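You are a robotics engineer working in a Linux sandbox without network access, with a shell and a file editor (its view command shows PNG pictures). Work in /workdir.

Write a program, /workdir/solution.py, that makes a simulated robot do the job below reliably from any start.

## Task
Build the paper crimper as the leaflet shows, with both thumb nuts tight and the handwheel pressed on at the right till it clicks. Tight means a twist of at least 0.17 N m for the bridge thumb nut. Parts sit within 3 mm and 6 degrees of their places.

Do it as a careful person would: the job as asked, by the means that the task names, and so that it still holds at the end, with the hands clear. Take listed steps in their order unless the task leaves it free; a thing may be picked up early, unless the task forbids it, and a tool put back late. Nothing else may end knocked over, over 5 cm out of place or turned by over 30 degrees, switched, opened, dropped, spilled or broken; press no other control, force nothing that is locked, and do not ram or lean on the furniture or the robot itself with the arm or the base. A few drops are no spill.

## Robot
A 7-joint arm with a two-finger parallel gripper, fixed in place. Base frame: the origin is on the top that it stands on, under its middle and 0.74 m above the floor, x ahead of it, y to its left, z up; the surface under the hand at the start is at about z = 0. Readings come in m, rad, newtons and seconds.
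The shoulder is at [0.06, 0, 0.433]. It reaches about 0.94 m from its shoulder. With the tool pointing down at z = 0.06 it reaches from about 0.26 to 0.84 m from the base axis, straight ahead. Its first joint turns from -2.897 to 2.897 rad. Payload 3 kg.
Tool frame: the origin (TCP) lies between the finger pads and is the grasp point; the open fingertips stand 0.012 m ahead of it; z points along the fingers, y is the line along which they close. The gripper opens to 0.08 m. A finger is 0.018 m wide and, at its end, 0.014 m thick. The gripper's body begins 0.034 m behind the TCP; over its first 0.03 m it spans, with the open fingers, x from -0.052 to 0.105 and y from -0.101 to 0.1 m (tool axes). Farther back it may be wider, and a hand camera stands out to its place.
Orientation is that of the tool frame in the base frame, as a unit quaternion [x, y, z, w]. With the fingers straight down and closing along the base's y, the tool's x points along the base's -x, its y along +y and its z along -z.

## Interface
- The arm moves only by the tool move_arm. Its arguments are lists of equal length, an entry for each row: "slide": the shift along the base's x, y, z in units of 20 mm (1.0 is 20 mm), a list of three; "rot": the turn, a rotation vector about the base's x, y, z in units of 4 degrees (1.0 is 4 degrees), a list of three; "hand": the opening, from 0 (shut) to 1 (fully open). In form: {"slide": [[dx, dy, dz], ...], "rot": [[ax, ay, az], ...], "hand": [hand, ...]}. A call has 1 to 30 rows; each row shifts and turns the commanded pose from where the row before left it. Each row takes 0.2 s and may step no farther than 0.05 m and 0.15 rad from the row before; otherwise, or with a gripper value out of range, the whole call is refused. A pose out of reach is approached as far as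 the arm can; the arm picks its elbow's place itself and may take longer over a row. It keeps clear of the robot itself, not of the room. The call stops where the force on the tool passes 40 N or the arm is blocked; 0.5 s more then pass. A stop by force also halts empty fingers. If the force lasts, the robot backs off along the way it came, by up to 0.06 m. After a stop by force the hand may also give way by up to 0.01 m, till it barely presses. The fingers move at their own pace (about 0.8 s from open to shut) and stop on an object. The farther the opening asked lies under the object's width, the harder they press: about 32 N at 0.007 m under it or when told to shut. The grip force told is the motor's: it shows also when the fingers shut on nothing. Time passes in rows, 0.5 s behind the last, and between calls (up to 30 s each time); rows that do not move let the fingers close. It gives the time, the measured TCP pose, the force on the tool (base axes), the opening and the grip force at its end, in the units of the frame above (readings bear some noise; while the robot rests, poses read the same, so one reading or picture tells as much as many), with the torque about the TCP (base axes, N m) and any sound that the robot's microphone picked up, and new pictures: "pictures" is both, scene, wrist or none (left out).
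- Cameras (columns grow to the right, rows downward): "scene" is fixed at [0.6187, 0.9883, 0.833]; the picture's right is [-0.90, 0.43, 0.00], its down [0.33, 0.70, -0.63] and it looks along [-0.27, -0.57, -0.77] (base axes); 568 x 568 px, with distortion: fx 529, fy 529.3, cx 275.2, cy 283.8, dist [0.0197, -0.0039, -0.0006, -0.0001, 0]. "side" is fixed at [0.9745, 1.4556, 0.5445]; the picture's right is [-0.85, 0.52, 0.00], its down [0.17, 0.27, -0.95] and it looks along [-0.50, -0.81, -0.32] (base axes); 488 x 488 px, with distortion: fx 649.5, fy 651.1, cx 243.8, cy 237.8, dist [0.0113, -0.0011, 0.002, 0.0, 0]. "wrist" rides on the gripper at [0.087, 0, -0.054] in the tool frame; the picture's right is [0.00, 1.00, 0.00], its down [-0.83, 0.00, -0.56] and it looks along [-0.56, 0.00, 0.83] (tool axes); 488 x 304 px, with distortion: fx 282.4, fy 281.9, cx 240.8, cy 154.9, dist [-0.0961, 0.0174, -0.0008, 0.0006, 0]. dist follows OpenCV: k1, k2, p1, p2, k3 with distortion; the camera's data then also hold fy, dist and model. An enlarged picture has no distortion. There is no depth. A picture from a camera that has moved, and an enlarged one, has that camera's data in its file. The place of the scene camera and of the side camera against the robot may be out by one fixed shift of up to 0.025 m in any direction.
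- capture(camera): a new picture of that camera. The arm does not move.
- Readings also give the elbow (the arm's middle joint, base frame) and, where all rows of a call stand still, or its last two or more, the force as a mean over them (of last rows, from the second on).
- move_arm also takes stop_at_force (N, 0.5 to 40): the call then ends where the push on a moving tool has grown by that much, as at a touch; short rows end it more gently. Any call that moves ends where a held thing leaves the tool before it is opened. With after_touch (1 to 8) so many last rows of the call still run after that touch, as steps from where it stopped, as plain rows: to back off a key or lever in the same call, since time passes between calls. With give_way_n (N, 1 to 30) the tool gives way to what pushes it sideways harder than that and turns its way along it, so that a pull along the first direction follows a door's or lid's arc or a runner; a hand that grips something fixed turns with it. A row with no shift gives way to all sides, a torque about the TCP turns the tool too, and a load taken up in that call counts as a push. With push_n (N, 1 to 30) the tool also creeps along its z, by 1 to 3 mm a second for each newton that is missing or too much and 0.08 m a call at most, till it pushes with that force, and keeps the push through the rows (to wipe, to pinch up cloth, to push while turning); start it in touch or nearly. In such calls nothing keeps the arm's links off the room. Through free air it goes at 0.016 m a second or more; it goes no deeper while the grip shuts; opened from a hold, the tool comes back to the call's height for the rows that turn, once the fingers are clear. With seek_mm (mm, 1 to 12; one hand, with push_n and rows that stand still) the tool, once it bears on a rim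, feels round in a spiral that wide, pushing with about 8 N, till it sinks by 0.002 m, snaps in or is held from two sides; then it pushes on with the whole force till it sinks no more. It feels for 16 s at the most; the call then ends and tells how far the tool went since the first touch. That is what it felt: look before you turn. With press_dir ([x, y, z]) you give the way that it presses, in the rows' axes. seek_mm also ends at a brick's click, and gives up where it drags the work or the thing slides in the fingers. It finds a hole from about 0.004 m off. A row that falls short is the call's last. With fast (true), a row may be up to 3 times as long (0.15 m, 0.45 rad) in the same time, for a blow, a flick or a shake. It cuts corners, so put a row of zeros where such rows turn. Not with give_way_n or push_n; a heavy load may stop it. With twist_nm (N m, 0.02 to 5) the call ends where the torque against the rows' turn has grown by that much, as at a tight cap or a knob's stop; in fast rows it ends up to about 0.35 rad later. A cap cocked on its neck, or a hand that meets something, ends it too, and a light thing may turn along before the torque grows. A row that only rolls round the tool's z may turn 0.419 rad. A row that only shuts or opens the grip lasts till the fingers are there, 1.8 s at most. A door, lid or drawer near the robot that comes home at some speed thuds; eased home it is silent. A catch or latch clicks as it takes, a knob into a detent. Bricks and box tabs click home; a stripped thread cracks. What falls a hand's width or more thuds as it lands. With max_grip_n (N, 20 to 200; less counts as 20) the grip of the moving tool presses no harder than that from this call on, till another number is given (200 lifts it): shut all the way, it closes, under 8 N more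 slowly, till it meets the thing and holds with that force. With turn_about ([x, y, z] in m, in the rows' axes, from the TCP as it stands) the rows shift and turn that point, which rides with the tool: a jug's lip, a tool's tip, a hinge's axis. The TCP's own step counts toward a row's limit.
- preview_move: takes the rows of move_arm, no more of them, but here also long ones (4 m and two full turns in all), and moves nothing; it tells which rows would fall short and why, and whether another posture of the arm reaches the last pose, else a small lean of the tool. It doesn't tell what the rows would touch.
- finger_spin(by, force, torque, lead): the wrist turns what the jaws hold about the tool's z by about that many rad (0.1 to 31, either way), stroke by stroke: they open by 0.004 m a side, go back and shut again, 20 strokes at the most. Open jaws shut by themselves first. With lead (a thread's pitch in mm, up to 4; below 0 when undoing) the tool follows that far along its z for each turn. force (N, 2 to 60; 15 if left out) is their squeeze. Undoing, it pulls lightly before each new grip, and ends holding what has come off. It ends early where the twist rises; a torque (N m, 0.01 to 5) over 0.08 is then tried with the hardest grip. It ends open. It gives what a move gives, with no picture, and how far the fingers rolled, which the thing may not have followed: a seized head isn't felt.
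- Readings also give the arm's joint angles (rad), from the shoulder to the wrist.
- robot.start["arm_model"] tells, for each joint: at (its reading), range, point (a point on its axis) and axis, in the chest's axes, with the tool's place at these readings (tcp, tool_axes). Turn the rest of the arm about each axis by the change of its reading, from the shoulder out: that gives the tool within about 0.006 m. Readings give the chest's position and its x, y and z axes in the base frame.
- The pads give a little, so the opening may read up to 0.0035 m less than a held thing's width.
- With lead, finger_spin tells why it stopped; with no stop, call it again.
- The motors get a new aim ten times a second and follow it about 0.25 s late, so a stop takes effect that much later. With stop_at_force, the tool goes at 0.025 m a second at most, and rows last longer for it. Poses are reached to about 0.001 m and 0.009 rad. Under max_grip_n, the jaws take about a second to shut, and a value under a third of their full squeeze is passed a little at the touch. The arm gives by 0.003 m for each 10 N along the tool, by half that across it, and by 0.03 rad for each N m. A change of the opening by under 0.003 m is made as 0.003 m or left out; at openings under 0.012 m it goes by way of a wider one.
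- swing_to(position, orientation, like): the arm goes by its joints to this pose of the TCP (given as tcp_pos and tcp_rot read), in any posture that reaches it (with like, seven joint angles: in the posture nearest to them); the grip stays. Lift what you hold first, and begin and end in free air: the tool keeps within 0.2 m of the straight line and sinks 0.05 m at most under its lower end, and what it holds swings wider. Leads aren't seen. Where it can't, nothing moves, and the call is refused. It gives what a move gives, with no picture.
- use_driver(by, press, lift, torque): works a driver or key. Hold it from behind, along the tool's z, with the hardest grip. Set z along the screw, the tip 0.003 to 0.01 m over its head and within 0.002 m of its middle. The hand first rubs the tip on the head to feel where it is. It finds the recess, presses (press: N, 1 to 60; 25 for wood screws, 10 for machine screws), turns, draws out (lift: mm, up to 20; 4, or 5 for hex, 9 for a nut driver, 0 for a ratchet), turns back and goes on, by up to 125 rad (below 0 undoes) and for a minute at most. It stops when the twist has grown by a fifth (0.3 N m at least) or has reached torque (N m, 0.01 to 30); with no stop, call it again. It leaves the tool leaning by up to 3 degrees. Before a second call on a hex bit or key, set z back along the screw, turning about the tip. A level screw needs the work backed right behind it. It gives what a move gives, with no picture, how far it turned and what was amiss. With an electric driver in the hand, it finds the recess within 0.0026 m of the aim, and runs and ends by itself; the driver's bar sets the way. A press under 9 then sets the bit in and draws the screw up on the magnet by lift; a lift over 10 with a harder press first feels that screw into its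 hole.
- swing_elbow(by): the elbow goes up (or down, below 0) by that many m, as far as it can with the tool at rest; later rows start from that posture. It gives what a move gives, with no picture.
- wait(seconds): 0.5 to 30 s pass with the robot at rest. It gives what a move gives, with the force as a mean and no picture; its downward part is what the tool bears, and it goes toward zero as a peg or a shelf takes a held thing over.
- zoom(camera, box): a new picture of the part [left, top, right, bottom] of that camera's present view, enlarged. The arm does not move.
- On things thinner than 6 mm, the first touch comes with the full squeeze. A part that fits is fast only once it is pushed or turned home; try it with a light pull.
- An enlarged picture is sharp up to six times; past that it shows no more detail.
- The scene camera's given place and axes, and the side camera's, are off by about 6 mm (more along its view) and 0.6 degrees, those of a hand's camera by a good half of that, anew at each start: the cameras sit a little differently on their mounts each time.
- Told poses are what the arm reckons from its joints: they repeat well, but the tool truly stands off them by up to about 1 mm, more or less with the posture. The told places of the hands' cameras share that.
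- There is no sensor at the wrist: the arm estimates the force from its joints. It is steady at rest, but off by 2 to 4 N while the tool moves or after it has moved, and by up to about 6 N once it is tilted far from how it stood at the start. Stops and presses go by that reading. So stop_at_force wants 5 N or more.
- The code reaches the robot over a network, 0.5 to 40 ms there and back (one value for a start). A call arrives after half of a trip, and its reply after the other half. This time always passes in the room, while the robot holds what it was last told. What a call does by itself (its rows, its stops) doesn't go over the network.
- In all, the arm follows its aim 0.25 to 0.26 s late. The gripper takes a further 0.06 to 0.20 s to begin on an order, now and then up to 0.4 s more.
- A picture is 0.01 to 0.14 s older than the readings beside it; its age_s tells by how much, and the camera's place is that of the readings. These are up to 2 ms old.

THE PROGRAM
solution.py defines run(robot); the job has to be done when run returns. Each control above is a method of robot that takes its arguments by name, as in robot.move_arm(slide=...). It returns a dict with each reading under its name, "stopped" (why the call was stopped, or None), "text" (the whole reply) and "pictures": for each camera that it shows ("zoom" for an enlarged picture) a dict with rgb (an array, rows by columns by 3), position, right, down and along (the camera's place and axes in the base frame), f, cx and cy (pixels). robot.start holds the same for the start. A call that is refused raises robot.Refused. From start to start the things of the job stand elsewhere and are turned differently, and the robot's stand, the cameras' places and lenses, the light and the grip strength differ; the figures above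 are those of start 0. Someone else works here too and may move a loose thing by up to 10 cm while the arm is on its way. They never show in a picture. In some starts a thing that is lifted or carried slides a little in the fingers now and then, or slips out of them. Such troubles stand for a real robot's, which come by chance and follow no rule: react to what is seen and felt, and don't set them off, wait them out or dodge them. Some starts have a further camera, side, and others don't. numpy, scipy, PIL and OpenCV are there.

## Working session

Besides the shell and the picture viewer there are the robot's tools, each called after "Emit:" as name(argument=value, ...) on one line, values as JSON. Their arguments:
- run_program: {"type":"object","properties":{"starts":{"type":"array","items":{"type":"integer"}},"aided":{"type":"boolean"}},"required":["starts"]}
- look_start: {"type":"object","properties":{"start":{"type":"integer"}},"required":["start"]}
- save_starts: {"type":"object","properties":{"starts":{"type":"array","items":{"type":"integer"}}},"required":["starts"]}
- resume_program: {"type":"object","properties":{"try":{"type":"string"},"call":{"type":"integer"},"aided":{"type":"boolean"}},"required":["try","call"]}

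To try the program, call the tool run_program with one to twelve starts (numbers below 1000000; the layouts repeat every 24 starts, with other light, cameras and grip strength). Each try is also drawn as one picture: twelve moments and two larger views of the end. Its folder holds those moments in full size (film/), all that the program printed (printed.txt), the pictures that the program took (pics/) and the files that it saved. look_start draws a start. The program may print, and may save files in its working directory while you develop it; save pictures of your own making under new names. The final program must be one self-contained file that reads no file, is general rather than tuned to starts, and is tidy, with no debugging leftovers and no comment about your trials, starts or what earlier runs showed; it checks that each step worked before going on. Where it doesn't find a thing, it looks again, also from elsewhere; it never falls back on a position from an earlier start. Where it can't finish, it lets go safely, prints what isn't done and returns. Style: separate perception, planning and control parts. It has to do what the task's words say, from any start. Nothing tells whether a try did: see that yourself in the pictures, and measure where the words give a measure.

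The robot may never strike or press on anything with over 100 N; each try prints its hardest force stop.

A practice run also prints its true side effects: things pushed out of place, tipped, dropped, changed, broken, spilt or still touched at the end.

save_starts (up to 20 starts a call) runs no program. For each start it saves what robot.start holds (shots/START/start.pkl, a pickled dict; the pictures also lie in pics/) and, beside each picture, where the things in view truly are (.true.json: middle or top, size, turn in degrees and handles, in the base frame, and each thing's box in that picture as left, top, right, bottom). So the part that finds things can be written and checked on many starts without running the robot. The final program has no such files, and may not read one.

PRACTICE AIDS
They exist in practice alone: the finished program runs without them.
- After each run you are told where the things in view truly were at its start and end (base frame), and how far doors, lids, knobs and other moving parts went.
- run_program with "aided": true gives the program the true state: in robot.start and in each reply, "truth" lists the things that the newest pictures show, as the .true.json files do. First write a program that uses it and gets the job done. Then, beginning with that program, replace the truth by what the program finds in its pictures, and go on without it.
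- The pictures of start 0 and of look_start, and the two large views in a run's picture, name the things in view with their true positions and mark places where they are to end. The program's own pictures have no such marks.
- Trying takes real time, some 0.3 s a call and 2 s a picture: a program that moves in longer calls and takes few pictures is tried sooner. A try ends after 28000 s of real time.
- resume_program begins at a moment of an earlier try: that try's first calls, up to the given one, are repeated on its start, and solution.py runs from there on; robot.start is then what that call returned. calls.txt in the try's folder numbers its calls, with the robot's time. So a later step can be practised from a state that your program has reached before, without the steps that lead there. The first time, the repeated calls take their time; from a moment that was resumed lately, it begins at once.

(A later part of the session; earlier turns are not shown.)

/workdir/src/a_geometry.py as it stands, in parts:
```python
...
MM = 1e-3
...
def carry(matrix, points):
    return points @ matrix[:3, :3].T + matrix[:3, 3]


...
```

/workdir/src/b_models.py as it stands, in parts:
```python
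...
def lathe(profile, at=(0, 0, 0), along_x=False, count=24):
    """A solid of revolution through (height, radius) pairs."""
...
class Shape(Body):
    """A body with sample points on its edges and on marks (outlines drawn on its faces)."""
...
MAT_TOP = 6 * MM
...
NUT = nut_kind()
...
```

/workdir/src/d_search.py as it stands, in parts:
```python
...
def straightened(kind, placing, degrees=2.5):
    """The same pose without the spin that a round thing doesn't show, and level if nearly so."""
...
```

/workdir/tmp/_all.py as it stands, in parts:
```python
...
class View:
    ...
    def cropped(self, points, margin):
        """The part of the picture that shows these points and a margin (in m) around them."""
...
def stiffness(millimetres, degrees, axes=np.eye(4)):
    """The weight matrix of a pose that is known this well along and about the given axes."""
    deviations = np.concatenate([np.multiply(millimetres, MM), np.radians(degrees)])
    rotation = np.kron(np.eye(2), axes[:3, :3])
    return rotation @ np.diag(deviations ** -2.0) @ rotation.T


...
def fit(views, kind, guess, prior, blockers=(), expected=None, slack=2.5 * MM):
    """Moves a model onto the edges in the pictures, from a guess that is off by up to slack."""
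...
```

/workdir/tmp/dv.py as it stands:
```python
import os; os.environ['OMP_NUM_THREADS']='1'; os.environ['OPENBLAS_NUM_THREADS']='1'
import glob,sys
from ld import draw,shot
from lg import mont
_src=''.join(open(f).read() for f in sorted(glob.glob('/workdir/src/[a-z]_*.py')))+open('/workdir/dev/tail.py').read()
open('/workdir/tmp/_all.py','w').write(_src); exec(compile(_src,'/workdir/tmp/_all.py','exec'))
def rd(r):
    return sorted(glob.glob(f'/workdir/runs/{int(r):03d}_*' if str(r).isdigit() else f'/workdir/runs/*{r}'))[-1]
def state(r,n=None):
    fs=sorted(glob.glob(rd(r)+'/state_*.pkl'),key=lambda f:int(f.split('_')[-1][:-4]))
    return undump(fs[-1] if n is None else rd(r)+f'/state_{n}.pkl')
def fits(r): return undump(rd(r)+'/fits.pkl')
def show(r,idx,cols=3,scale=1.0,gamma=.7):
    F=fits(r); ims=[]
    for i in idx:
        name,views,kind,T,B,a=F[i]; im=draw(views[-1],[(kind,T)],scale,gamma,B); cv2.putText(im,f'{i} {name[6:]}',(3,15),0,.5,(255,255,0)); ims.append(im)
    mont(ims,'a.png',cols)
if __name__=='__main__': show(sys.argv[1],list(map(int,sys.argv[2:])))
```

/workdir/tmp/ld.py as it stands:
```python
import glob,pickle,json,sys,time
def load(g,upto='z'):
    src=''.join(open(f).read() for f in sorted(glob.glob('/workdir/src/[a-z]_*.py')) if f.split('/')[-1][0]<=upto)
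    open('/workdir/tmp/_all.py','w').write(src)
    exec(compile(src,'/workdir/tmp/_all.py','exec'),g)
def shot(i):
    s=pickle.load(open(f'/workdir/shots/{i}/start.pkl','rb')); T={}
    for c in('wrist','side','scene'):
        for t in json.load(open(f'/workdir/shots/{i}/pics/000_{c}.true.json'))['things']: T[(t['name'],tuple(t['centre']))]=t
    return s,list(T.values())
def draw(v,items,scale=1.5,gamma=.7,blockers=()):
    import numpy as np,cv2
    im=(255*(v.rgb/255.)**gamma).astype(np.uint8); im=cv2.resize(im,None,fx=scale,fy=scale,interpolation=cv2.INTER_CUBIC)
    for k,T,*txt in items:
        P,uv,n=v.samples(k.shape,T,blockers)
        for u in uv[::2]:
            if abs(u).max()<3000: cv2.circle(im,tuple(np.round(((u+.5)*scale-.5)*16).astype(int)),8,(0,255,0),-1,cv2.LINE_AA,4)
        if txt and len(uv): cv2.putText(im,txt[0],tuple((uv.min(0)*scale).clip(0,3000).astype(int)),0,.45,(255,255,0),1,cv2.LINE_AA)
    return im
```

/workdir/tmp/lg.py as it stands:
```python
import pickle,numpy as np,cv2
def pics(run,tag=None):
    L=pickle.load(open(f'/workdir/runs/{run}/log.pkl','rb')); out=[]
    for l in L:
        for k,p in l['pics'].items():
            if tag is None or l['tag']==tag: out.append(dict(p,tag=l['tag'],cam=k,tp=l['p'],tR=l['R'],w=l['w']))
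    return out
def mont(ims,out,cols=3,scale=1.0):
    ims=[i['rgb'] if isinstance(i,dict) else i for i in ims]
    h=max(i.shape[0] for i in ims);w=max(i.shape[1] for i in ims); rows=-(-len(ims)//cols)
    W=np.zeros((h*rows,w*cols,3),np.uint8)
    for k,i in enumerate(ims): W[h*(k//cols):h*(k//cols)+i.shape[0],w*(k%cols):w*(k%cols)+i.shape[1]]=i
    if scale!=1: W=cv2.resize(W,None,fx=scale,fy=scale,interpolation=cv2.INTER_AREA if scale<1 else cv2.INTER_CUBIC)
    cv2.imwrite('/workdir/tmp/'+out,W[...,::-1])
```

```bash
cd /workdir; ./dt 21 190
```

```text
#1 t0 find_frame 
  #5 [0] frame frame q0.80 (s0.71 c0.90 v1.00) d-1.3 -1.2 1.4 -0.1 -0.5 -0.1
  #7 [1] frame frame q0.87 (s0.79 c0.99 v1.00) d1.2 -1.1 1.7 -0.0 -0.1 -0.1
  #9 [2] frame frame q0.86 (s0.77 c0.98 v1.00) d0.7 1.0 0.5 -0.2 -0.0 -0.1
  #11 [3] frame frame q0.83 (s0.80 c0.78 v1.00) d-1.9 1.1 0.6 -0.7 -0.2 -0.1
  #13 [4] frame frame q0.85 (s0.77 c0.99 v1.00) d-4.3 1.8 1.3 -0.6 -0.7 -0.1
#21 t24 do ===== 0 silver drive roller
  #23 [5] loose roller q0.77 (s0.63 c1.00 v1.00) d0.3 -0.5 -2.1 2.8 2.0 -0.0 at [592.9 367.4  19.8]
  #26 [6] loose roller q0.76 (s0.62 c0.96 v1.00) d-0.0 -1.1 3.9 -0.1 0.1 -0.0 at [592.9 366.2  23.7]
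  #29 [7] loose roller q0.75 (s0.61 c0.97 v1.00) d0.0 0.0 0.0 -0.0 0.0 0.0 at [592.9 366.3  23.7]
#29 t56 take silver drive roller p0 r0 w28 [-10.   6.] c0.6
  #39 [8] held roller q0.74 (s0.64 c0.95 v0.72) d-0.2 -0.5 -0.4 0.0 -0.6 -0.1
  #40 [9] frame frame q0.81 (s0.72 c0.89 v0.70) d-0.0 0.5 0.1 0.0 0.0 -0.0
  #42 [10] held roller q0.64 (s0.62 c0.72 v0.52) d0.1 -0.3 -0.1 -0.0 -0.3 0.2
  #43 [11] frame frame q0.73 (s0.76 c0.70 v0.57) d-0.1 -0.4 -0.1 -0.0 0.1 0.1
#44 t76 enter 
  #48 [12] seated roller q0.66 (s0.52 c0.87 v0.81) d-0.2 0.5 -0.2 0.3 1.2 0.3
#48 t83 do ===== 1 white bearing block
  #50 [13] loose block q0.90 (s0.84 c1.00 v1.00) d-1.1 -0.7 -0.2 0.1 0.4 0.2 at [677.2 278.3  20. ]
  #53 [14] loose block q0.86 (s0.79 c0.89 v1.00) d0.5 -0.1 0.9 0.2 0.1 1.1 at [677.7 278.2  20.9]
#53 t90 take white bearing block p-0 r0 w16 [ 0. 13.] c1.9
  #63 [15] held block q0.96 (s0.94 c0.91 v0.91) d-0.4 -0.1 -0.5 0.8 0.4 -0.4
  #64 [16] frame frame q0.81 (s0.75 c0.81 v0.99) d0.4 -0.0 -0.2 0.1 -0.1 -0.1
  #66 [17] held block q0.95 (s0.94 c0.90 v0.90) d-0.1 -0.2 -0.2 0.1 -0.1 -0.1
  #67 [18] frame frame q0.79 (s0.72 c0.80 v0.94) d-0.0 -0.2 -0.2 -0.0 -0.0 0.0
#68 t109 enter 
  #73 [19] seated block q0.83 (s0.80 c0.83 v0.63) d0.4 -0.4 0.1 0.1 0.0 -0.4
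#73 t119 do ===== 2 white bearing block
  #77 [20] loose block q0.93 (s0.89 c0.97 v1.00) d1.7 0.9 0.2 1.3 4.8 -5.6 at [308.8 -97.   20. ]
  #80 [21] loose block q0.37 (s0.50 c0.48 v1.00) d0.0 -0.0 -0.1 0.0 0.0 -0.0 at [308.8 -97.   19.9]
Setback: the white bearing block isn't where it was.
#80 t130 do ===== 2 white bearing block
  #82 [22] loose block q0.03 (s0.13 c0.00 v1.00) d0.0 4.9 3.8 16.4 0.5 0.3 at [308.8 -92.2  23.8]
  #84 [23] loose block q0.02 (s0.08 c0.01 v1.00) d-0.6 0.3 -0.0 -0.1 0.0 3.7 at [308.2 -96.7  20. ]
#84 t137 survey 
  #95 [24] loose block q0.93 (s0.89 c0.97 v1.00) d0.9 1.0 0.0 0.1 -0.4 0.1 at [ 350.2 -154.6   20. ]
  #98 [25] loose block q0.96 (s0.93 c0.98 v1.00) d-0.6 1.0 0.0 -0.0 -0.0 -0.2 at [ 349.5 -153.6   20. ]
#98 t167 take white bearing block p0 r-0 w16 [ 0. 13.] c2.4
  #108 [26] held block q0.96 (s0.95 c0.96 v0.95) d0.9 -0.1 0.8 -0.3 -0.0 0.1
  #109 [27] frame frame q0.78 (s0.73 c0.78 v0.92) d-0.8 0.1 0.0 -0.0 -0.1 -0.1
  #111 [28] held block q0.93 (s0.92 c0.94 v0.90) d-0.1 0.0 -0.4 -0.1 0.1 0.1
  #112 [29] frame frame q0.76 (s0.71 c0.78 v0.89) d-0.1 -0.0 -0.0 -0.0 0.0 0.0
#113 t186 enter 
  #118 [30] seated block q0.95 (s0.94 c0.87 v0.54) d0.1 -0.1 0.0 -0.1 0.1 0.2
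#118 t196 do ===== 3 gold top roller
  #122 [31] loose roller q0.83 (s0.75 c0.90 v0.90) d3.5 1.2 3.6 4.0 1.5 -0.6 at [276.5  49.7  23.7]
  #122 [32] loose roller q0.83 (s0.75 c0.90 v0.90) d0.3 0.1 1.7 2.7 2.7 -0.0 at [276.5  49.7  23.7]
  #127 [33] loose roller q0.61 (s0.57 c0.73 v1.00) d-0.4 0.0 -0.0 0.1 -0.0 0.0 at [276.1  49.7  23.7]
#127 t209 take gold top roller p-0 r15 w28 [0. 7.] c2.2
  #137 [34] held roller q0.75 (s0.65 c0.82 v0.82) d-0.1 -0.6 7.3 0.0 -1.0 -0.2
  #138 [35] frame frame q0.70 (s0.68 c0.74 v0.69) d0.7 0.4 0.1 -0.0 -0.0 0.1
  #140 [36] held roller q0.79 (s0.70 c0.83 v0.82) d-0.3 0.1 -0.5 0.0 -0.2 0.3
  #141 [37] frame frame q0.59 (s0.66 c0.63 v0.66) d-0.2 -0.1 0.2 -0.0 -0.0 -0.1
#142 t228 enter 
  #146 [38] seated roller q0.69 (s0.58 c0.81 v0.81) d-0.2 -0.3 -0.0 0.0 1.5 0.7
#146 t234 do ===== 4 black pressure block
  #148 [39] loose block q0.87 (s0.78 c1.00 v1.00) d-1.5 -1.2 0.1 0.7 -1.1 -0.1 at [788.1 343.8  14. ]
  #150 [40] loose handwheel q0.68 (s0.54 c0.88 v1.00) d-0.5 -0.3 1.5 0.6 0.5 -0.1 at [761.5 266.4  33.8]
  #152 [41] loose block q0.88 (s0.80 c1.00 v1.00) d0.2 0.2 0.0 0.0 -0.0 -0.0 at [788.3 343.9  14. ]
  #154 [42] loose handwheel q0.69 (s0.53 c0.94 v1.00) d0.2 -0.4 -0.0 -0.0 0.0 -0.1 at [761.6 266.   33.8]
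  #158 [43] loose handwheel q0.71 (s0.59 c0.95 v1.00) d0.2 -0.0 0.2 0.0 -0.0 0.1 at [761.8 266.   34. ]
#158 t252 take handwheel p-0 r-0 w50 [0. 0.] c0.0
#164 t262 put_down 
  #165 [44] held handwheel q0.78 (s0.73 c0.97 v0.69) d-0.1 -0.3 -0.1 -0.0 -0.2 -0.1
  #169 [45] held handwheel q0.74 (s0.71 c0.99 v0.67) d-0.2 0.5 -0.5 -0.0 0.3 -0.1
  #176 [46] loose block q0.87 (s0.79 c1.00 v1.00) d-0.1 -0.0 -0.0 -0.0 -0.1 0.3 at [788.2 343.9  14. ]
  #179 [47] loose block q0.90 (s0.83 c1.00 v1.00) d-0.0 0.0 0.0 -0.0 -0.0 -0.2 at [788.2 343.9  14. ]
#179 t284 take black pressure block p20 r0 w28 [-0. 10.] c1.8
#185 t293 put_down 
  #186 [48] held block q0.99 (s0.99 c1.00 v0.76) d-0.5 0.2 -0.4 -0.3 -0.2 0.1
  #190 [49] held block q0.87 (s0.82 c1.00 v0.75) d-0.5 -0.4 -0.5 -0.1 -0.0 -0.3
  #195 [50] loose block q0.94 (s0.90 c1.00 v1.00) d0.9 -0.5 -0.0 -0.1 0.1 -0.0 at [543.1 305.1  14. ]
  #198 [51] loose block q0.96 (s0.94 c1.00 v1.00) d-0.5 0.5 0.0 0.1 -0.2 -0.3 at [542.6 305.6  14. ]
#198 t312 take black pressure block p0 r-0 w16 [ 0. 14.] c1.3
  #208 [52] held block q0.98 (s0.97 c1.00 v0.79) d-2.6 -0.1 1.4 -0.3 -1.0 0.0
  #209 [53] frame frame q0.73 (s0.74 c0.71 v0.91) d-0.1 -0.2 -0.0 0.0 0.1 -0.0
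  #211 [54] held block q0.98 (s0.96 c1.00 v0.78) d-0.1 0.1 -0.2 -0.0 0.0 -0.1
  #212 [55] frame frame q0.71 (s0.71 c0.72 v0.84) d-0.0 -0.1 -0.1 0.0 0.0 -0.0
#213 t331 enter 
  #214 move_arm {'stop_at_force': 14} z0.1277 f[-1.8, 0.6, -0.5] w0.0149  stopped in row 9: the force on the tool changed by as much as was asked; the commanded pose now lies on the ro 
  #216 [56] held block q0.98 (s0.97 c1.00 v0.78) d-0.1 0.0 -0.2 -0.0 0.1 -0.0
  #217 [57] frame frame q0.70 (s0.71 c0.72 v0.84) d-0.1 -0.0 -0.1 0.0 0.0 0.0
#218 t337 enter 
  #219 move_arm {'stop_at_force': 14} z0.1274 f[-0.4, 0.3, -1.5] w0.0149  stopped in row 10: the force on the tool changed by as much as was asked; the commanded pose now lies on the r 
  #221 [58] held block q0.97 (s0.96 c1.00 v0.78) d-0.2 0.1 -0.3 -0.0 0.2 -0.0
  #222 [59] frame frame q0.69 (s0.70 c0.72 v0.84) d-0.2 -0.0 0.0 -0.0 0.0 -0.0
#223 t342 enter 
  #224 move_arm {'stop_at_force': 14} z0.1274 f[-1.3, 1.5, 1.4] w0.0149  stopped in row 9: the force on the tool changed by as much as was asked; the commanded pose now lies on the ro 
  #226 [60] held block q0.97 (s0.96 c1.00 v0.79) d0.4 0.1 0.5 -0.0 0.0 -0.1
  #227 [61] frame frame q0.72 (s0.73 c0.72 v0.84) d0.3 0.0 -0.0 -0.0 0.0 0.0
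  #229 [62] held block q0.98 (s0.97 c1.00 v0.78) d-0.2 -0.1 -0.3 0.0 -0.0 -0.1
  #230 [63] frame frame q0.71 (s0.72 c0.72 v0.84) d-0.2 0.1 0.0 -0.0 -0.0 0.0
#231 t351 enter 
  #232 move_arm {'stop_at_force': 14} z0.1274 f[-0.4, -0.3, -0.1] w0.0149  stopped in row 9: the force on the tool changed by as much as was asked; the commanded pose now lies on the ro 
  #234 [64] held block q0.98 (s0.97 c1.00 v0.78) d0.0 -0.0 -0.0 -0.1 0.1 -0.0
  #235 [65] frame frame q0.71 (s0.72 c0.72 v0.84) d0.1 -0.1 -0.1 0.0 -0.0 -0.0
#236 t356 enter 
  #237 move_arm {'stop_at_force': 14} z0.1271 f[-1.6, 0.3, -0.4] w0.0149  stopped in row 9: the force on the tool changed by as much as was asked; the commanded pose now lies on the ro 
  #239 [66] held block q0.98 (s0.97 c1.00 v0.79) d0.1 0.1 0.0 0.0 -0.0 -0.0
  #240 [67] frame frame q0.71 (s0.71 c0.72 v0.84) d-0.0 -0.1 0.0 -0.0 -0.0 0.0
#241 t362 enter 
  #242 move_arm {'stop_at_force': 14} z0.1273 f[-0.7, 0.2, -0.7] w0.0149  stopped in row 9: the force on the tool changed by as much as was asked; the commanded pose now lies on the ro 
#244 t367 put_down 
  #245 [68] held block q0.97 (s0.96 c1.00 v0.78) d-0.1 -0.1 -0.1 -0.1 0.2 0.0
  #249 [69] held block q0.98 (s0.96 c1.00 v0.78) d0.1 0.0 0.1 -0.0 0.2 0.0
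Setback: the black pressure block jams.
#252 t378 do ===== 4 black pressure block
  #254 [70] loose block q0.80 (s0.71 c0.87 v1.00) d2.2 0.1 -0.0 0.0 0.0 -0.4 at [538.7 305.7  14. ]
  #259 [71] loose block q0.84 (s0.76 c0.93 v1.00) d0.0 -0.0 0.2 0.1 -0.0 -0.1 at [538.7 305.7  14.1]
#259 t388 take black pressure block p0 r0 w16 [ 0. 14.] c1.3
  #269 [72] held block q0.92 (s0.90 c1.00 v0.80) d-0.7 -0.3 -0.7 0.0 -0.5 -0.3
  #270 [73] frame frame q0.61 (s0.68 c0.63 v0.99) d0.7 0.1 -0.1 -0.0 -0.1 0.1
  #272 [74] held block q0.88 (s0.85 c1.00 v0.76) d-0.1 0.4 0.0 0.2 -0.2 -0.1
  #273 [75] frame frame q0.60 (s0.71 c0.60 v0.90) d0.1 0.2 0.0 0.0 0.0 -0.0
#274 t406 enter 
  #278 [76] seated block q0.93 (s0.90 c0.94 v0.86) d-0.0 0.0 -0.1 0.5 -0.7 -0.9
#278 t412 do ===== 5 black pressure block
  #282 [77] loose block q0.91 (s0.85 c1.00 v1.00) d1.0 0.9 0.4 1.2 -2.2 1.2 at [266.8 -32.5  14. ]
  #285 [78] loose block q0.90 (s0.84 c1.00 v1.00) d-0.1 0.0 0.6 -0.0 0.0 -0.0 at [266.8 -32.5  14.5]
#285 t422 take black pressure block p-20 r0 w16 [ 0. 15.] c3.2
  #295 [79] held block q0.93 (s0.91 c1.00 v0.75) d-1.3 -0.1 1.0 0.1 0.3 0.2
  #296 [80] frame frame q0.53 (s0.60 c0.62 v0.83) d-1.5 -0.3 0.2 -0.1 -0.1 -0.1
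  #298 [81] held block q0.95 (s0.94 c1.00 v0.72) d0.3 0.2 0.4 -0.1 -0.0 -0.1
  #299 [82] frame frame q0.63 (s0.68 c0.66 v0.83) d0.4 -0.0 -0.1 -0.1 -0.1 0.1
#300 t441 enter 
  #304 [83] seated block q0.93 (s0.91 c0.84 v0.82) d0.3 0.0 0.0 0.2 -0.1 0.1
#304 t447 do ===== 6 silver bridge
  #308 [84] loose bridge q0.99 (s0.99 c0.97 v1.00) d2.7 2.1 3.8 0.0 -1.0 -0.2 at [425.  -70.6  17. ]
  #308 [85] loose bridge q0.99 (s0.99 c0.97 v1.00) d-0.0 -0.0 -0.0 -0.1 -0.3 -0.1 at [425.  -70.6  17. ]
  #311 [86] loose bridge q0.94 (s0.91 c0.97 v0.93) d0.2 -0.1 0.3 -0.1 -0.0 0.0 at [425.2 -70.6  17.3]
#311 t456 take silver bridge p0 r0 w54 [0. 6.] c0.5
  #321 [87] held bridge q0.91 (s0.88 c0.97 v0.63) d0.3 -0.9 0.4 0.0 0.0 -0.1
  #322 [88] frame frame q0.73 (s0.71 c0.74 v0.30) d0.3 0.7 0.1 -0.1 0.3 0.5
  #324 [89] held bridge q0.90 (s0.87 c0.97 v0.64) d0.3 0.2 0.2 0.1 0.0 -0.1
  #325 [90] frame frame q0.65 (s0.68 c0.67 v0.32) d0.5 -0.2 0.0 -0.0 0.1 -0.5
#326 t476 enter 
  #330 [91] seated bridge q0.92 (s0.90 c1.00 v0.93) d0.6 -0.5 0.2 -0.2 0.2 -0.1
#330 t482 do ===== 7 thumb nut
  #334 [92] loose nut q0.65 (s0.65 c0.71 v1.00) d0.7 0.7 -7.7 0.5 2.9 0.5 at [251.7 -91.4   4. ]
  #334 [93] loose nut q0.57 (s0.54 c0.71 v1.00) d-0.9 0.3 -1.5 2.4 8.7 1.4 at [251.9 -91.4  12. ]
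Setback: the thumb nut can't be gripped.
#334 t488 do ===== 7 thumb nut
  #339 [94] loose nut q0.76 (s0.64 c0.92 v1.00) d-0.3 1.2 -6.6 -1.9 -2.4 14.2 at [636.1 334.1   4.9]
Setback: the thumb nut can't be gripped.
#339 t494 do ===== 7 thumb nut
  #344 [95] loose nut q0.61 (s0.64 c0.67 v1.00) d0.0 0.1 -0.4 -3.2 -4.5 0.0 at [251.7 -91.3   3.6]
  #344 [96] loose nut q0.54 (s0.54 c0.66 v1.00) d-0.8 0.1 -1.5 1.0 7.9 0.9 at [251.8 -91.1  12. ]
Setback: the thumb nut can't be gripped.
#344 t502 do ===== 7 thumb nut
  #349 [97] loose nut q0.76 (s0.63 c0.92 v1.00) d0.0 0.1 0.0 -0.1 0.2 -0.3 at [636.2 334.2   4.9]
  #349 [98] loose nut q0.67 (s0.51 c0.91 v1.00) d0.0 -0.4 0.1 -2.1 -4.4 114.5 at [636.6 332.   12. ]
Setback: the thumb nut can't be gripped.
#349 t510 do ===== 7 thumb nut
  #354 [99] loose nut q0.66 (s0.64 c0.73 v1.00) d0.3 -0.5 0.8 -0.7 0.0 3.3 at [252.  -91.8   4.5]
  #354 [100] loose nut q0.59 (s0.54 c0.73 v1.00) d-0.7 -0.4 -1.4 -4.3 7.3 1.9 at [252.1 -91.5  12. ]
Setback: the thumb nut can't be gripped.
#354 t517 do ===== 7 thumb nut
  #359 [101] loose nut q0.69 (s0.53 c0.91 v1.00) d0.4 -2.1 7.1 2.9 0.1 1.7 at [636.6 332.   12. ]
  #359 [102] loose nut q0.68 (s0.52 c0.91 v1.00) d-0.0 -0.4 0.0 -3.4 -3.3 88.8 at [636.6 332.   12. ]
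  #362 [103] loose nut q0.76 (s0.63 c0.94 v1.00) d-0.2 0.0 0.3 0.1 0.0 -0.1 at [636.4 332.   12.3]
#362 t526 take thumb nut p-0 r-0 w25 [0. 9.] c0.8
  #372 [104] held nut q0.79 (s0.66 c0.99 v0.91) d0.1 0.2 0.1 0.0 -0.0 0.0
  #373 [105] frame frame q0.43 (s0.66 c0.43 v0.80) d-0.5 -0.4 -0.4 0.0 0.1 -0.3
  #375 [106] held nut q0.80 (s0.67 c0.99 v0.91) d0.0 -0.4 -0.0 0.0 0.0 -0.0
  #376 [107] frame frame q0.45 (s0.67 c0.44 v0.74) d-0.2 0.2 -0.3 0.0 0.1 0.1
#377 t546 enter 
  #378 move_arm {'stop_at_force': 8} z0.1344 f[-2.8, 0.5, 2.0] w0.0239  stopped in row 5: the force on the tool changed by as much as was asked; the commanded pose now lies on the ro 
#378 t547 tighten 
  #379 move_arm {'twist_nm': 0.35} z0.1337 f[-6.0, -2.8, -1.6] w0.0239 tz0.28 q7 0.375 None 
  #384 move_arm {'twist_nm': 0.35} z0.1267 f[-4.6, 0.6, 0.0] w0.0236 tz0.05 q7 0.707 None 
  #389 move_arm {'twist_nm': 0.35} z0.1264 f[0.9, 1.0, -1.2] w0.0236 tz0.0 q7 0.712 None 
  #394 move_arm {'twist_nm': 0.35} z0.1263 f[-5.0, -0.5, 0.6] w0.0236 tz0.21 q7 0.721 None 
  #399 move_arm {'twist_nm': 0.35} z0.1263 f[-4.1, -1.8, -0.2] w0.0236 tz0.37 q7 0.714 None 
  #404 move_arm {'twist_nm': 0.35} z0.127 f[-3.0, -1.9, -1.0] w0.0236 tz0.03 q7 0.721 None 
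  #409 move_arm {'twist_nm': 0.35} z0.1261 f[-4.0, -0.8, 0.4] w0.0236 tz0.26 q7 0.719 None 
  #414 move_arm {'twist_nm': 0.35} z0.1267 f[-5.6, 3.4, 0.5] w0.0236 tz0.05 q7 0.691 None 
  #419 move_arm {'twist_nm': 0.35} z0.1264 f[-2.9, 3.7, -0.6] w0.0236 tz0.03 q7 0.689 None 
  #424 move_arm {'twist_nm': 0.35} z0.1267 f[0.6, 0.2, -1.0] w0.0236 tz-0.05 q7 -2.325 stopped in row 5: the torque grew by the amount asked; the commanded pose is now the measured one 
  #429 move_arm {'twist_nm': 0.35} z0.1274 f[0.8, 0.8, -0.4] w0.0236 tz-0.15 q7 -2.693 stopped in row 2: the torque grew by the amount asked; the commanded pose is now the measured one 
  #433 [108] seated nut q0.80 (s0.72 c1.00 v1.00) d0.1 0.4 0.1 -0.5 0.0 0.1
#433 t660 do ===== 8 thumb nut
  #437 [109] loose nut q0.66 (s0.64 c0.73 v1.00) d0.0 0.3 0.3 2.3 4.3 1.9 at [252.  -91.5   4.8]
  #437 [110] loose nut q0.59 (s0.54 c0.73 v1.00) d-0.8 -0.1 -1.5 -0.5 8.1 -10.2 at [252.3 -91.3  12. ]
Setback: the thumb nut can't be gripped.
#437 t667 do ===== 8 thumb nut
  #439 [111] loose nut q0.66 (s0.63 c0.73 v1.00) d0.2 0.3 0.1 6.9 -2.3 0.6 at [252.2 -91.1   4.9]
  #439 [112] loose nut q0.58 (s0.54 c0.72 v1.00) d-0.8 -0.2 -1.4 -2.4 7.8 1.6 at [252.3 -91.3  12. ]
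Setback: the thumb nut can't be gripped.
#439 t668 do ===== 8 thumb nut
  #441 [113] loose nut q0.58 (s0.54 c0.71 v1.00) d0.2 -0.2 7.1 -4.4 -1.8 1.0 at [252.3 -91.3  12. ]
  #441 [114] loose nut q0.58 (s0.54 c0.72 v1.00) d-0.8 -0.3 -1.4 -3.1 7.8 1.1 at [252.3 -91.3  12. ]
  #444 [115] loose nut q0.76 (s0.67 c0.83 v1.00) d-0.0 0.0 0.4 0.0 0.1 1.2 at [252.3 -91.3  12.4]
#444 t676 take thumb nut p-20 r0 w25 [-0. 12.] c2.7
#450 t685 put_down 
  #451 [116] held nut q0.74 (s0.62 c0.91 v0.91) d0.1 -0.4 0.3 -0.3 -0.0 0.1
  #455 [117] held nut q0.79 (s0.66 c0.97 v0.91) d-0.1 0.1 -0.2 -0.0 -0.1 0.0
  #460 [118] loose nut q0.78 (s0.64 c0.97 v1.00) d-1.1 0.6 0.0 0.0 0.1 -25.3 at [496.1 -10.6  12. ]
  #463 [119] loose nut q0.82 (s0.72 c0.97 v1.00) d0.5 -0.2 0.6 0.0 -0.0 1.1 at [496.6 -10.8  12.6]
#463 t700 take thumb nut p-0 r-0 w25 [0. 9.] c0.8
  #473 [120] held nut q0.78 (s0.64 c0.98 v0.90) d0.2 -0.3 0.1 -0.2 -0.4 -0.0
  #474 [121] frame frame q0.52 (s0.65 c0.55 v0.97) d0.4 0.3 -0.2 0.1 0.1 0.1
  #476 [122] held nut q0.78 (s0.64 c0.99 v0.89) d0.0 0.6 -0.1 -0.1 -0.3 0.0
  #477 [123] frame frame q0.53 (s0.64 c0.57 v0.94) d-0.3 -0.1 -0.1 0.0 0.0 0.0
#478 t719 enter 
  #479 move_arm {'stop_at_force': 8} z0.1345 f[-1.6, 1.7, -0.3] w0.0236  stopped in row 5: the force on the tool changed by as much as was asked; the commanded pose now lies on the ro 
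#479 t721 tighten 
  #480 move_arm {'twist_nm': 0.35} z0.134 f[-5.7, -0.7, -1.3] w0.0236 tz0.04 q7 0.131 None 
  #485 move_arm {'twist_nm': 0.35} z0.1267 f[-4.2, -2.2, 0.4] w0.0236 tz0.07 q7 0.468 None 
  #490 move_arm {'twist_nm': 0.35} z0.1261 f[-6.4, 1.5, -0.1] w0.0236 tz0.08 q7 0.471 None 
  #495 move_arm {'twist_nm': 0.35} z0.1259 f[-5.6, 1.0, 0.6] w0.0236 tz0.06 q7 0.466 None 
  #500 move_arm {'twist_nm': 0.35} z0.1258 f[-0.8, 2.1, 0.4] w0.0236 tz0.04 q7 -1.347 stopped in row 7: the torque grew by the amount asked; the commanded pose is now the measured one 
  #505 move_arm {'twist_nm': 0.35} z0.1257 f[-1.5, 0.5, 0.2] w0.0236 tz-0.07 q7 0.475 None 
  #510 move_arm {'twist_nm': 0.35} z0.1264 f[-6.0, 1.2, 0.8] w0.0236 tz-0.03 q7 0.476 None 
  #515 move_arm {'twist_nm': 0.35} z0.1267 f[-0.7, 0.2, 0.3] w0.0236 tz-0.03 q7 0.48 None 
  #520 move_arm {'twist_nm': 0.35} z0.126 f[0.2, 0.9, -0.6] w0.0236 tz0.06 q7 0.485 None 
  #525 move_arm {'twist_nm': 0.35} z0.1266 f[0.5, 0.0, -0.5] w0.0236 tz0.24 q7 -0.22 stopped in row 25: the torque grew by the amount asked; the commanded pose is now the measured one 
  #530 move_arm {'twist_nm': 0.35} z0.1265 f[-0.1, 0.3, -0.8] w0.0236 tz-0.13 q7 -2.768 stopped in row 3: the torque grew by the amount asked; the commanded pose is now the measured one 
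  #534 [124] seated nut q0.77 (s0.63 c0.99 v1.00) d0.0 0.8 0.3 -0.7 0.0 -0.1
#534 t836 do ===== 9 feed plate
  #538 [125] loose plate q0.79 (s0.70 c0.87 v1.00) d-0.1 -0.3 0.1 0.3 -1.5 0.1 at [687.  190.9  18.5]
  #538 [126] loose plate q0.69 (s0.64 c0.86 v1.00) d0.0 0.0 0.1 -0.2 -0.1 0.0 at [686.6 190.   19.3]
  #541 [127] loose plate q0.74 (s0.64 c0.89 v1.00) d-0.0 0.6 0.4 -0.5 -0.1 0.3 at [687.  191.5  18.8]
#541 t846 take feed plate p10 r0 w56 [0. 6.] c0.5
  #550 [128] held plate q0.82 (s0.79 c0.95 v0.71) d-0.7 0.2 -0.9 -0.5 0.8 -0.4
  #551 [129] frame frame q0.13 (s0.41 c0.11 v0.84) d1.3 -0.1 0.1 0.0 -0.2 -0.2
  #553 [130] held plate q0.80 (s0.80 c0.96 v0.20) d0.7 -0.0 -1.0 0.4 -1.3 0.5
  #554 [131] frame frame q0.15 (s0.47 c0.12 v0.66) d0.1 -0.3 0.6 -0.0 -0.3 -0.5
#555 t871 enter 
  #559 [132] seated plate q0.84 (s0.78 c0.83 v0.52) d0.7 -0.2 0.1 0.6 -0.1 -0.3
#559 t877 do ===== 10 handwheel
  #561 [133] loose handwheel q0.70 (s0.56 c0.95 v1.00) d-0.4 5.5 -0.0 -0.0 -0.0 -1.4 at [629.6  99.   30.8]
  #561 [134] loose handwheel q0.70 (s0.56 c0.95 v1.00) d0.0 -0.0 -0.2 -0.2 0.1 0.0 at [629.6  99.   30.8]
  #564 [135] loose handwheel q0.68 (s0.52 c0.96 v1.00) d0.1 0.5 0.1 0.0 0.1 -0.1 at [629.7  99.5  30.9]
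#564 t884 take handwheel p20 r-0 w50 [0. 0.] c1.9
  #574 [136] held handwheel q0.69 (s0.64 c0.99 v0.78) d0.1 -0.8 0.0 -0.0 -0.4 0.1
  #575 [137] frame frame q0.18 (s0.56 c0.11 v0.52) d-0.3 1.0 0.3 -0.1 -0.0 0.7
  #577 [138] held handwheel q0.00 (s0.00 c0.00 v0.00) d0.0 0.0 0.0 0.0 0.0 0.0
#577 t904 put_down 
  #578 [139] held handwheel q0.00 (s0.00 c0.00 v0.00) d0.0 0.0 0.0 0.0 0.0 0.0
Setback: there is no clear way.
#578 t904 do ===== 10 handwheel
Setback: there is no clear way.
#578 t904 do ===== 10 handwheel
Setback: there is no clear way.
#578 t904 do ===== 10 handwheel
Setback: there is no clear way.
#578 t904 do ===== 10 handwheel
Setback: there is no clear way.
#578 t904 do ===== 10 handwheel
Setback: there is no clear way.
#578 t904 do ===== 10 handwheel
Setback: there is no clear way.
#578 t904 do ===== 10 handwheel
Setback: there is no clear way.
#578 t904 put_down 
  #579 [140] held handwheel q0.00 (s0.00 c0.00 v0.00) d0.0 0.0 0.0 0.0 0.0 0.0
Setback: there is no clear way.
#579 t904 put_down 
  #580 [141] held handwheel q0.00 (s0.00 c0.00 v0.00) d0.0 0.0 0.0 0.0 0.0 0.0
Setback: there is no clear way.
#580 t904 put_down 
  #581 [142] held handwheel q0.00 (s0.00 c0.00 v0.00) d0.0 0.0 0.0 0.0 0.0 0.0
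Setback: there is no clear way.
#581 t904 put_down 
  #582 [143] held handwheel q0.00 (s0.00 c0.00 v0.00) d0.0 0.0 0.0 0.0 0.0 0.0
Setback: there is no clear way.
#582 t904 put_down 
  #583 [144] held handwheel q0.00 (s0.00 c0.00 v0.00) d0.0 0.0 0.0 0.0 0.0 0.0
Setback: there is no clear way.
#583 t904 put_down 
  #584 [145] held handwheel q0.00 (s0.00 c0.00 v0.00) d0.0 0.0 0.0 0.0 0.0 0.0
Setback: there is no clear way.
#584 t904 put_down 
  #585 [146] held handwheel q0.00 (s0.00 c0.00 v0.00) d0.0 0.0 0.0 0.0 0.0 0.0
Setback: there is no clear way.
#585 t904 put_down 
  #586 [147] held handwheel q0.00 (s0.00 c0.00 v0.00) d0.0 0.0 0.0 0.0 0.0 0.0
Setback: there is no clear way.
Not fitted: handwheel.
calls 586 sim 904.3 cpu 171 wall 1287
```

View /workdir/runs/021_start6/film.png

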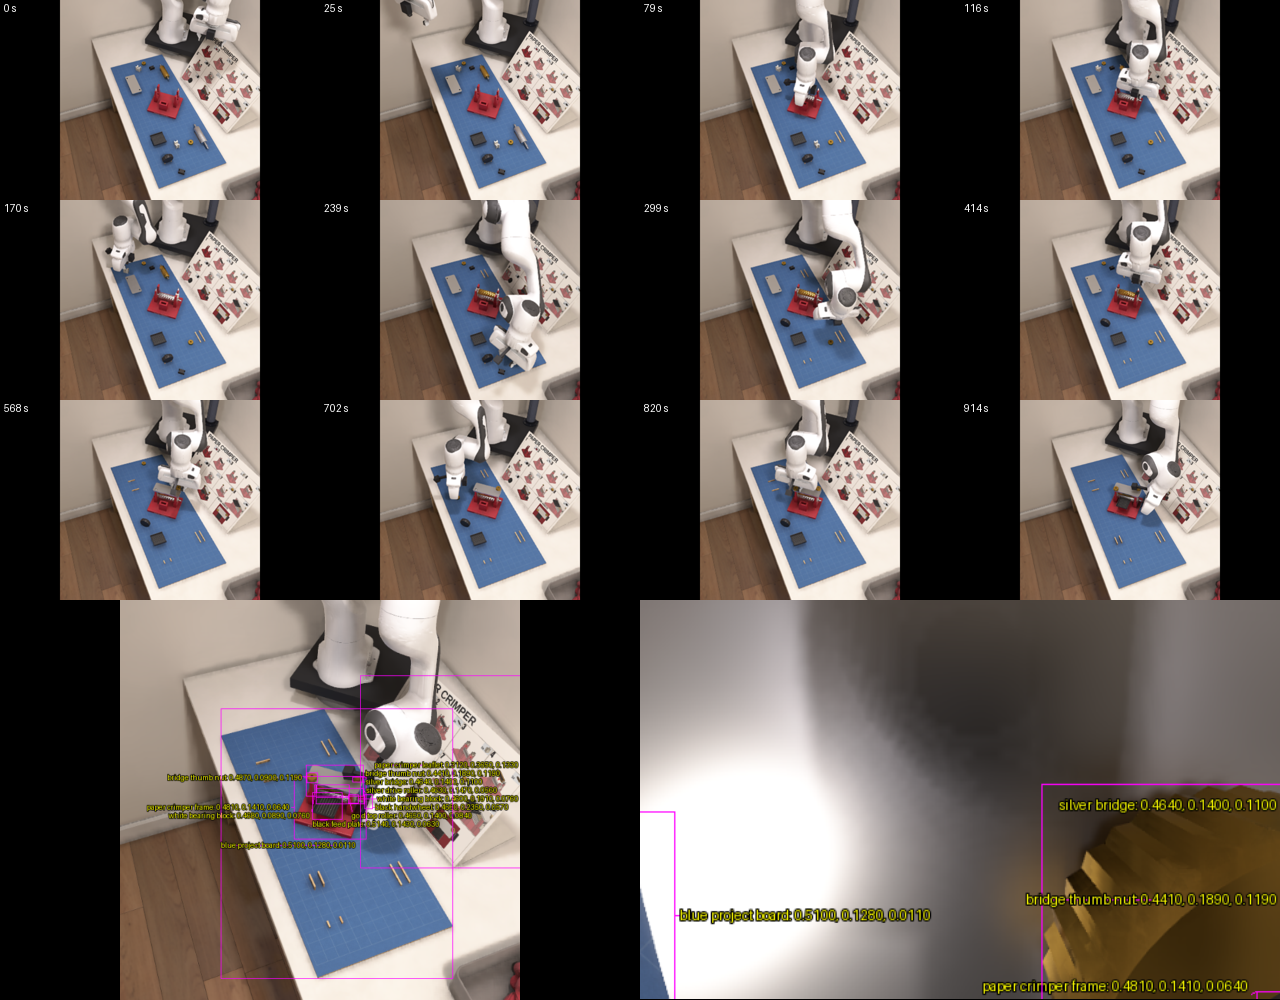

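```bash
cd /workdir/tmp; python -c "
from dv import *
show(21,[52,56,92,93,103,104,129,131,137],3,0.9)"
```

```text
(no output)
```

View /workdir/tmp/a.png

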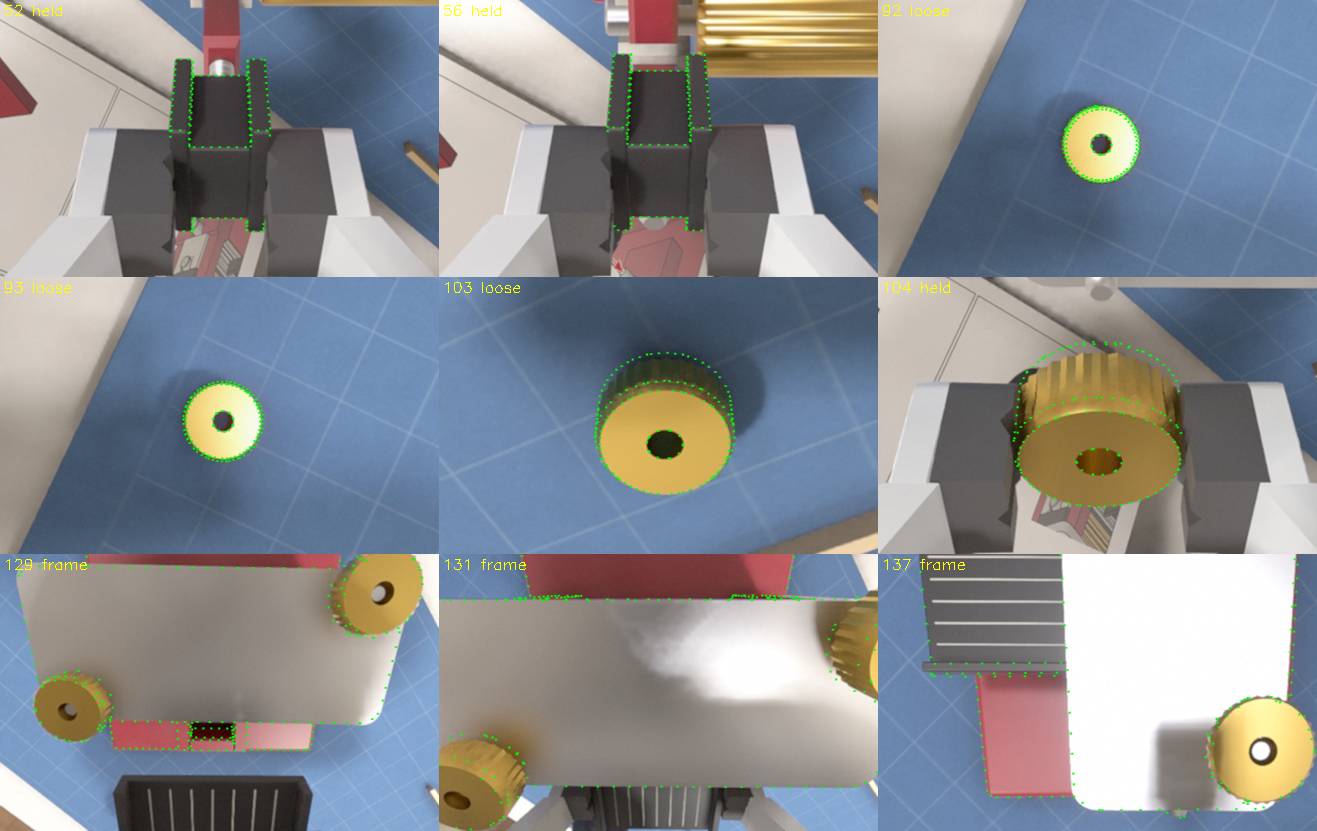

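```bash
cd /workdir/tmp; cat ld.py lg.py | head -70; python -c "
from dv import *
F=fits(21)
ims=[]
for i in [104,108,124,115,120,119]:
    name,views,kind,T,B,a=F[i]; v=views[-1].cropped(carry(T,kind.shape.corners),0.004)
    s=400/v.size[0]
    im=cv2.resize((255*(v.rgb/255.)**.6).astype(np.uint8),None,fx=s,fy=s,interpolation=cv2.INTER_CUBIC)
    c=np.zeros((420,400,3),np.uint8); c[:min(420,im.shape[0]),:400]=im[:420,:400]; ims.append(c)
mont(ims,'a.png',3)
"
```

```text
import glob,pickle,json,sys,time
def load(g,upto='z'):
    src=''.join(open(f).read() for f in sorted(glob.glob('/workdir/src/[a-z]_*.py')) if f.split('/')[-1][0]<=upto)
    open('/workdir/tmp/_all.py','w').write(src)
    exec(compile(src,'/workdir/tmp/_all.py','exec'),g)
def shot(i):
    s=pickle.load(open(f'/workdir/shots/{i}/start.pkl','rb')); T={}
    for c in('wrist','side','scene'):
        for t in json.load(open(f'/workdir/shots/{i}/pics/000_{c}.true.json'))['things']: T[(t['name'],tuple(t['centre']))]=t
    return s,list(T.values())
def draw(v,items,scale=1.5,gamma=.7,blockers=()):
    import numpy as np,cv2
    im=(255*(v.rgb/255.)**gamma).astype(np.uint8); im=cv2.resize(im,None,fx=scale,fy=scale,interpolation=cv2.INTER_CUBIC)
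    for k,T,*txt in items:
        P,uv,n=v.samples(k.shape,T,blockers)
        for u in uv[::2]:
            if abs(u).max()<3000: cv2.circle(im,tuple(np.round(((u+.5)*scale-.5)*16).astype(int)),8,(0,255,0),-1,cv2.LINE_AA,4)
        if txt and len(uv): cv2.putText(im,txt[0],tuple((uv.min(0)*scale).clip(0,3000).astype(int)),0,.45,(255,255,0),1,cv2.LINE_AA)
    return im
import pickle,numpy as np,cv2
def pics(run,tag=None):
    L=pickle.load(open(f'/workdir/runs/{run}/log.pkl','rb')); out=[]
    for l in L:
        for k,p in l['pics'].items():
            if tag is None or l['tag']==tag: out.append(dict(p,tag=l['tag'],cam=k,tp=l['p'],tR=l['R'],w=l['w']))
    return out
def mont(ims,out,cols=3,scale=1.0):
    ims=[i['rgb'] if isinstance(i,dict) else i for i in ims]
    h=max(i.shape[0] for i in ims);w=max(i.shape[1] for i in ims); rows=-(-len(ims)//cols)
    W=np.zeros((h*rows,w*cols,3),np.uint8)
    for k,i in enumerate(ims): W[h*(k//cols):h*(k//cols)+i.shape[0],w*(k%cols):w*(k%cols)+i.shape[1]]=i
    if scale!=1: W=cv2.resize(W,None,fx=scale,fy=scale,interpolation=cv2.INTER_AREA if scale<1 else cv2.INTER_CUBIC)
    cv2.imwrite('/workdir/tmp/'+out,W[...,::-1])
```

View /workdir/tmp/a.png

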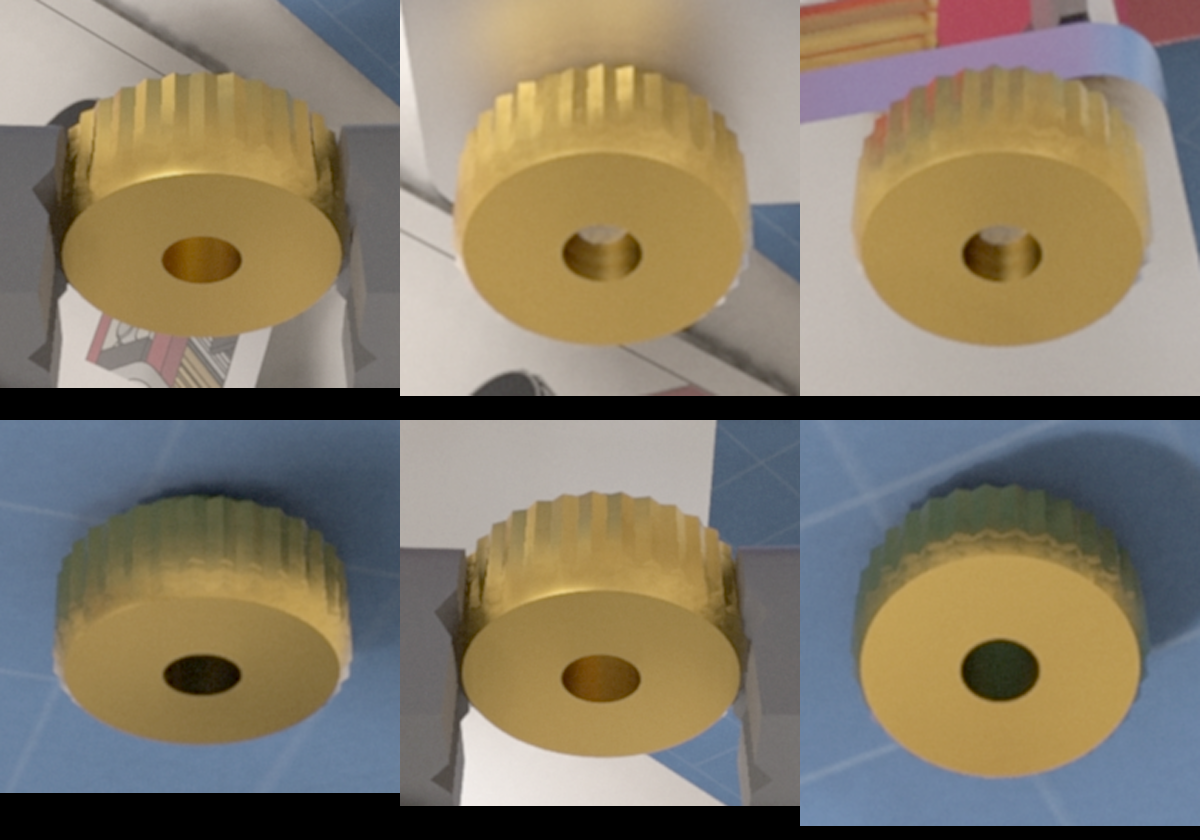

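```bash
cd /workdir/tmp; cat > n1.py <<'E'
from dv import *
F=fits(21)
def kind(rt,rk,zb,zk,rh,smoothtop):
    prof=[(zb,rk),(zk,rk),(12,rt)]
    sh=Shape([lathe(prof),lathe([(0,6),(zb,6)])],[lathe([(12,rh)])],spacing=.7)
    if smoothtop:
        m=np.abs(sh.points[:,2]-zk*MM)<1e-5; sh.smooth=sh.smooth|m
    return replace(NUT,shape=sh)
def score(p,verbose=False):
    k=kind(*p); out=[]
    for i in [93,103,104,108,115,119,120,124,114,118]:
        name,views,_,T,B,a=F[i]
        T=straightened(NUT,T,15)
        if T[2,2]<0: T=T@NUT.twins[0]
        if 'loose' in name: T=T.copy(); T[2,3]=MAT_TOP
        vs=[v.cropped(carry(T,k.shape.corners),.01) for v in views]
        f=fit(vs,k,T,stiffness((3,3,.3),(.3,.3,1)),B); out.append(f.support)
    if verbose: print(np.round(out,2))
    return np.mean(out)
p=[11.5,12.4,1.2,10.5,3.2,1]
print(score(p[:5]+[0],1),score(p,1))
for rnd in range(2):
  for j,vals in [(2,[1.2,1.8,2.4,3,3.6]),(0,[10.7,10.9,11.1,11.3,11.5]),(1,[11.9,12.1,12.3,12.5]),(3,[9,9.5,10,10.5,11]),(4,[2.9,3.05,3.2])]:
    s=[score(p[:j]+[v]+p[j+1:]) for v in vals]; p[j]=vals[int(np.argmax(s))]; print(j,np.round(s,3),p)
print(score(p,1),score(p[:5]+[0],1))
E
time python n1.py
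```

```text
[0.55 0.64 0.71 0.74 0.69 0.72 0.68 0.68 0.55 0.65]
[0.55 0.69 0.79 0.85 0.7  0.73 0.73 0.79 0.55 0.7 ]
0.6602489259896077 0.7065807186404656
2 [0.707 0.717 0.756 0.815 0.777] [11.5, 12.4, 3, 10.5, 3.2, 1]
0 [0.412 0.462 0.59  0.699 0.815] [11.5, 12.4, 3, 10.5, 3.2, 1]
1 [0.839 0.837 0.826 0.803] [11.5, 11.9, 3, 10.5, 3.2, 1]
3 [0.848 0.846 0.846 0.839 0.84 ] [11.5, 11.9, 3, 9, 3.2, 1]
4 [0.813 0.839 0.848] [11.5, 11.9, 3, 9, 3.2, 1]
2 [0.833 0.866 0.91  0.848 0.795] [11.5, 11.9, 2.4, 9, 3.2, 1]
0 [0.438 0.477 0.579 0.79  0.91 ] [11.5, 11.9, 2.4, 9, 3.2, 1]
1 [0.91  0.897 0.8   0.734] [11.5, 11.9, 2.4, 9, 3.2, 1]
3 [0.91  0.908 0.907 0.901 0.895] [11.5, 11.9, 2.4, 9, 3.2, 1]
4 [0.881 0.906 0.91 ] [11.5, 11.9, 2.4, 9, 3.2, 1]
[1.   0.87 0.92 0.85 0.92 0.9  0.95 0.83 1.   0.86]
[1.   0.87 0.92 0.85 0.92 0.9  0.95 0.83 1.   0.86]
0.9103105540500243 0.9103105540500243
real	0m32.490s
user	0m30.092s
sys	0m2.392s
```

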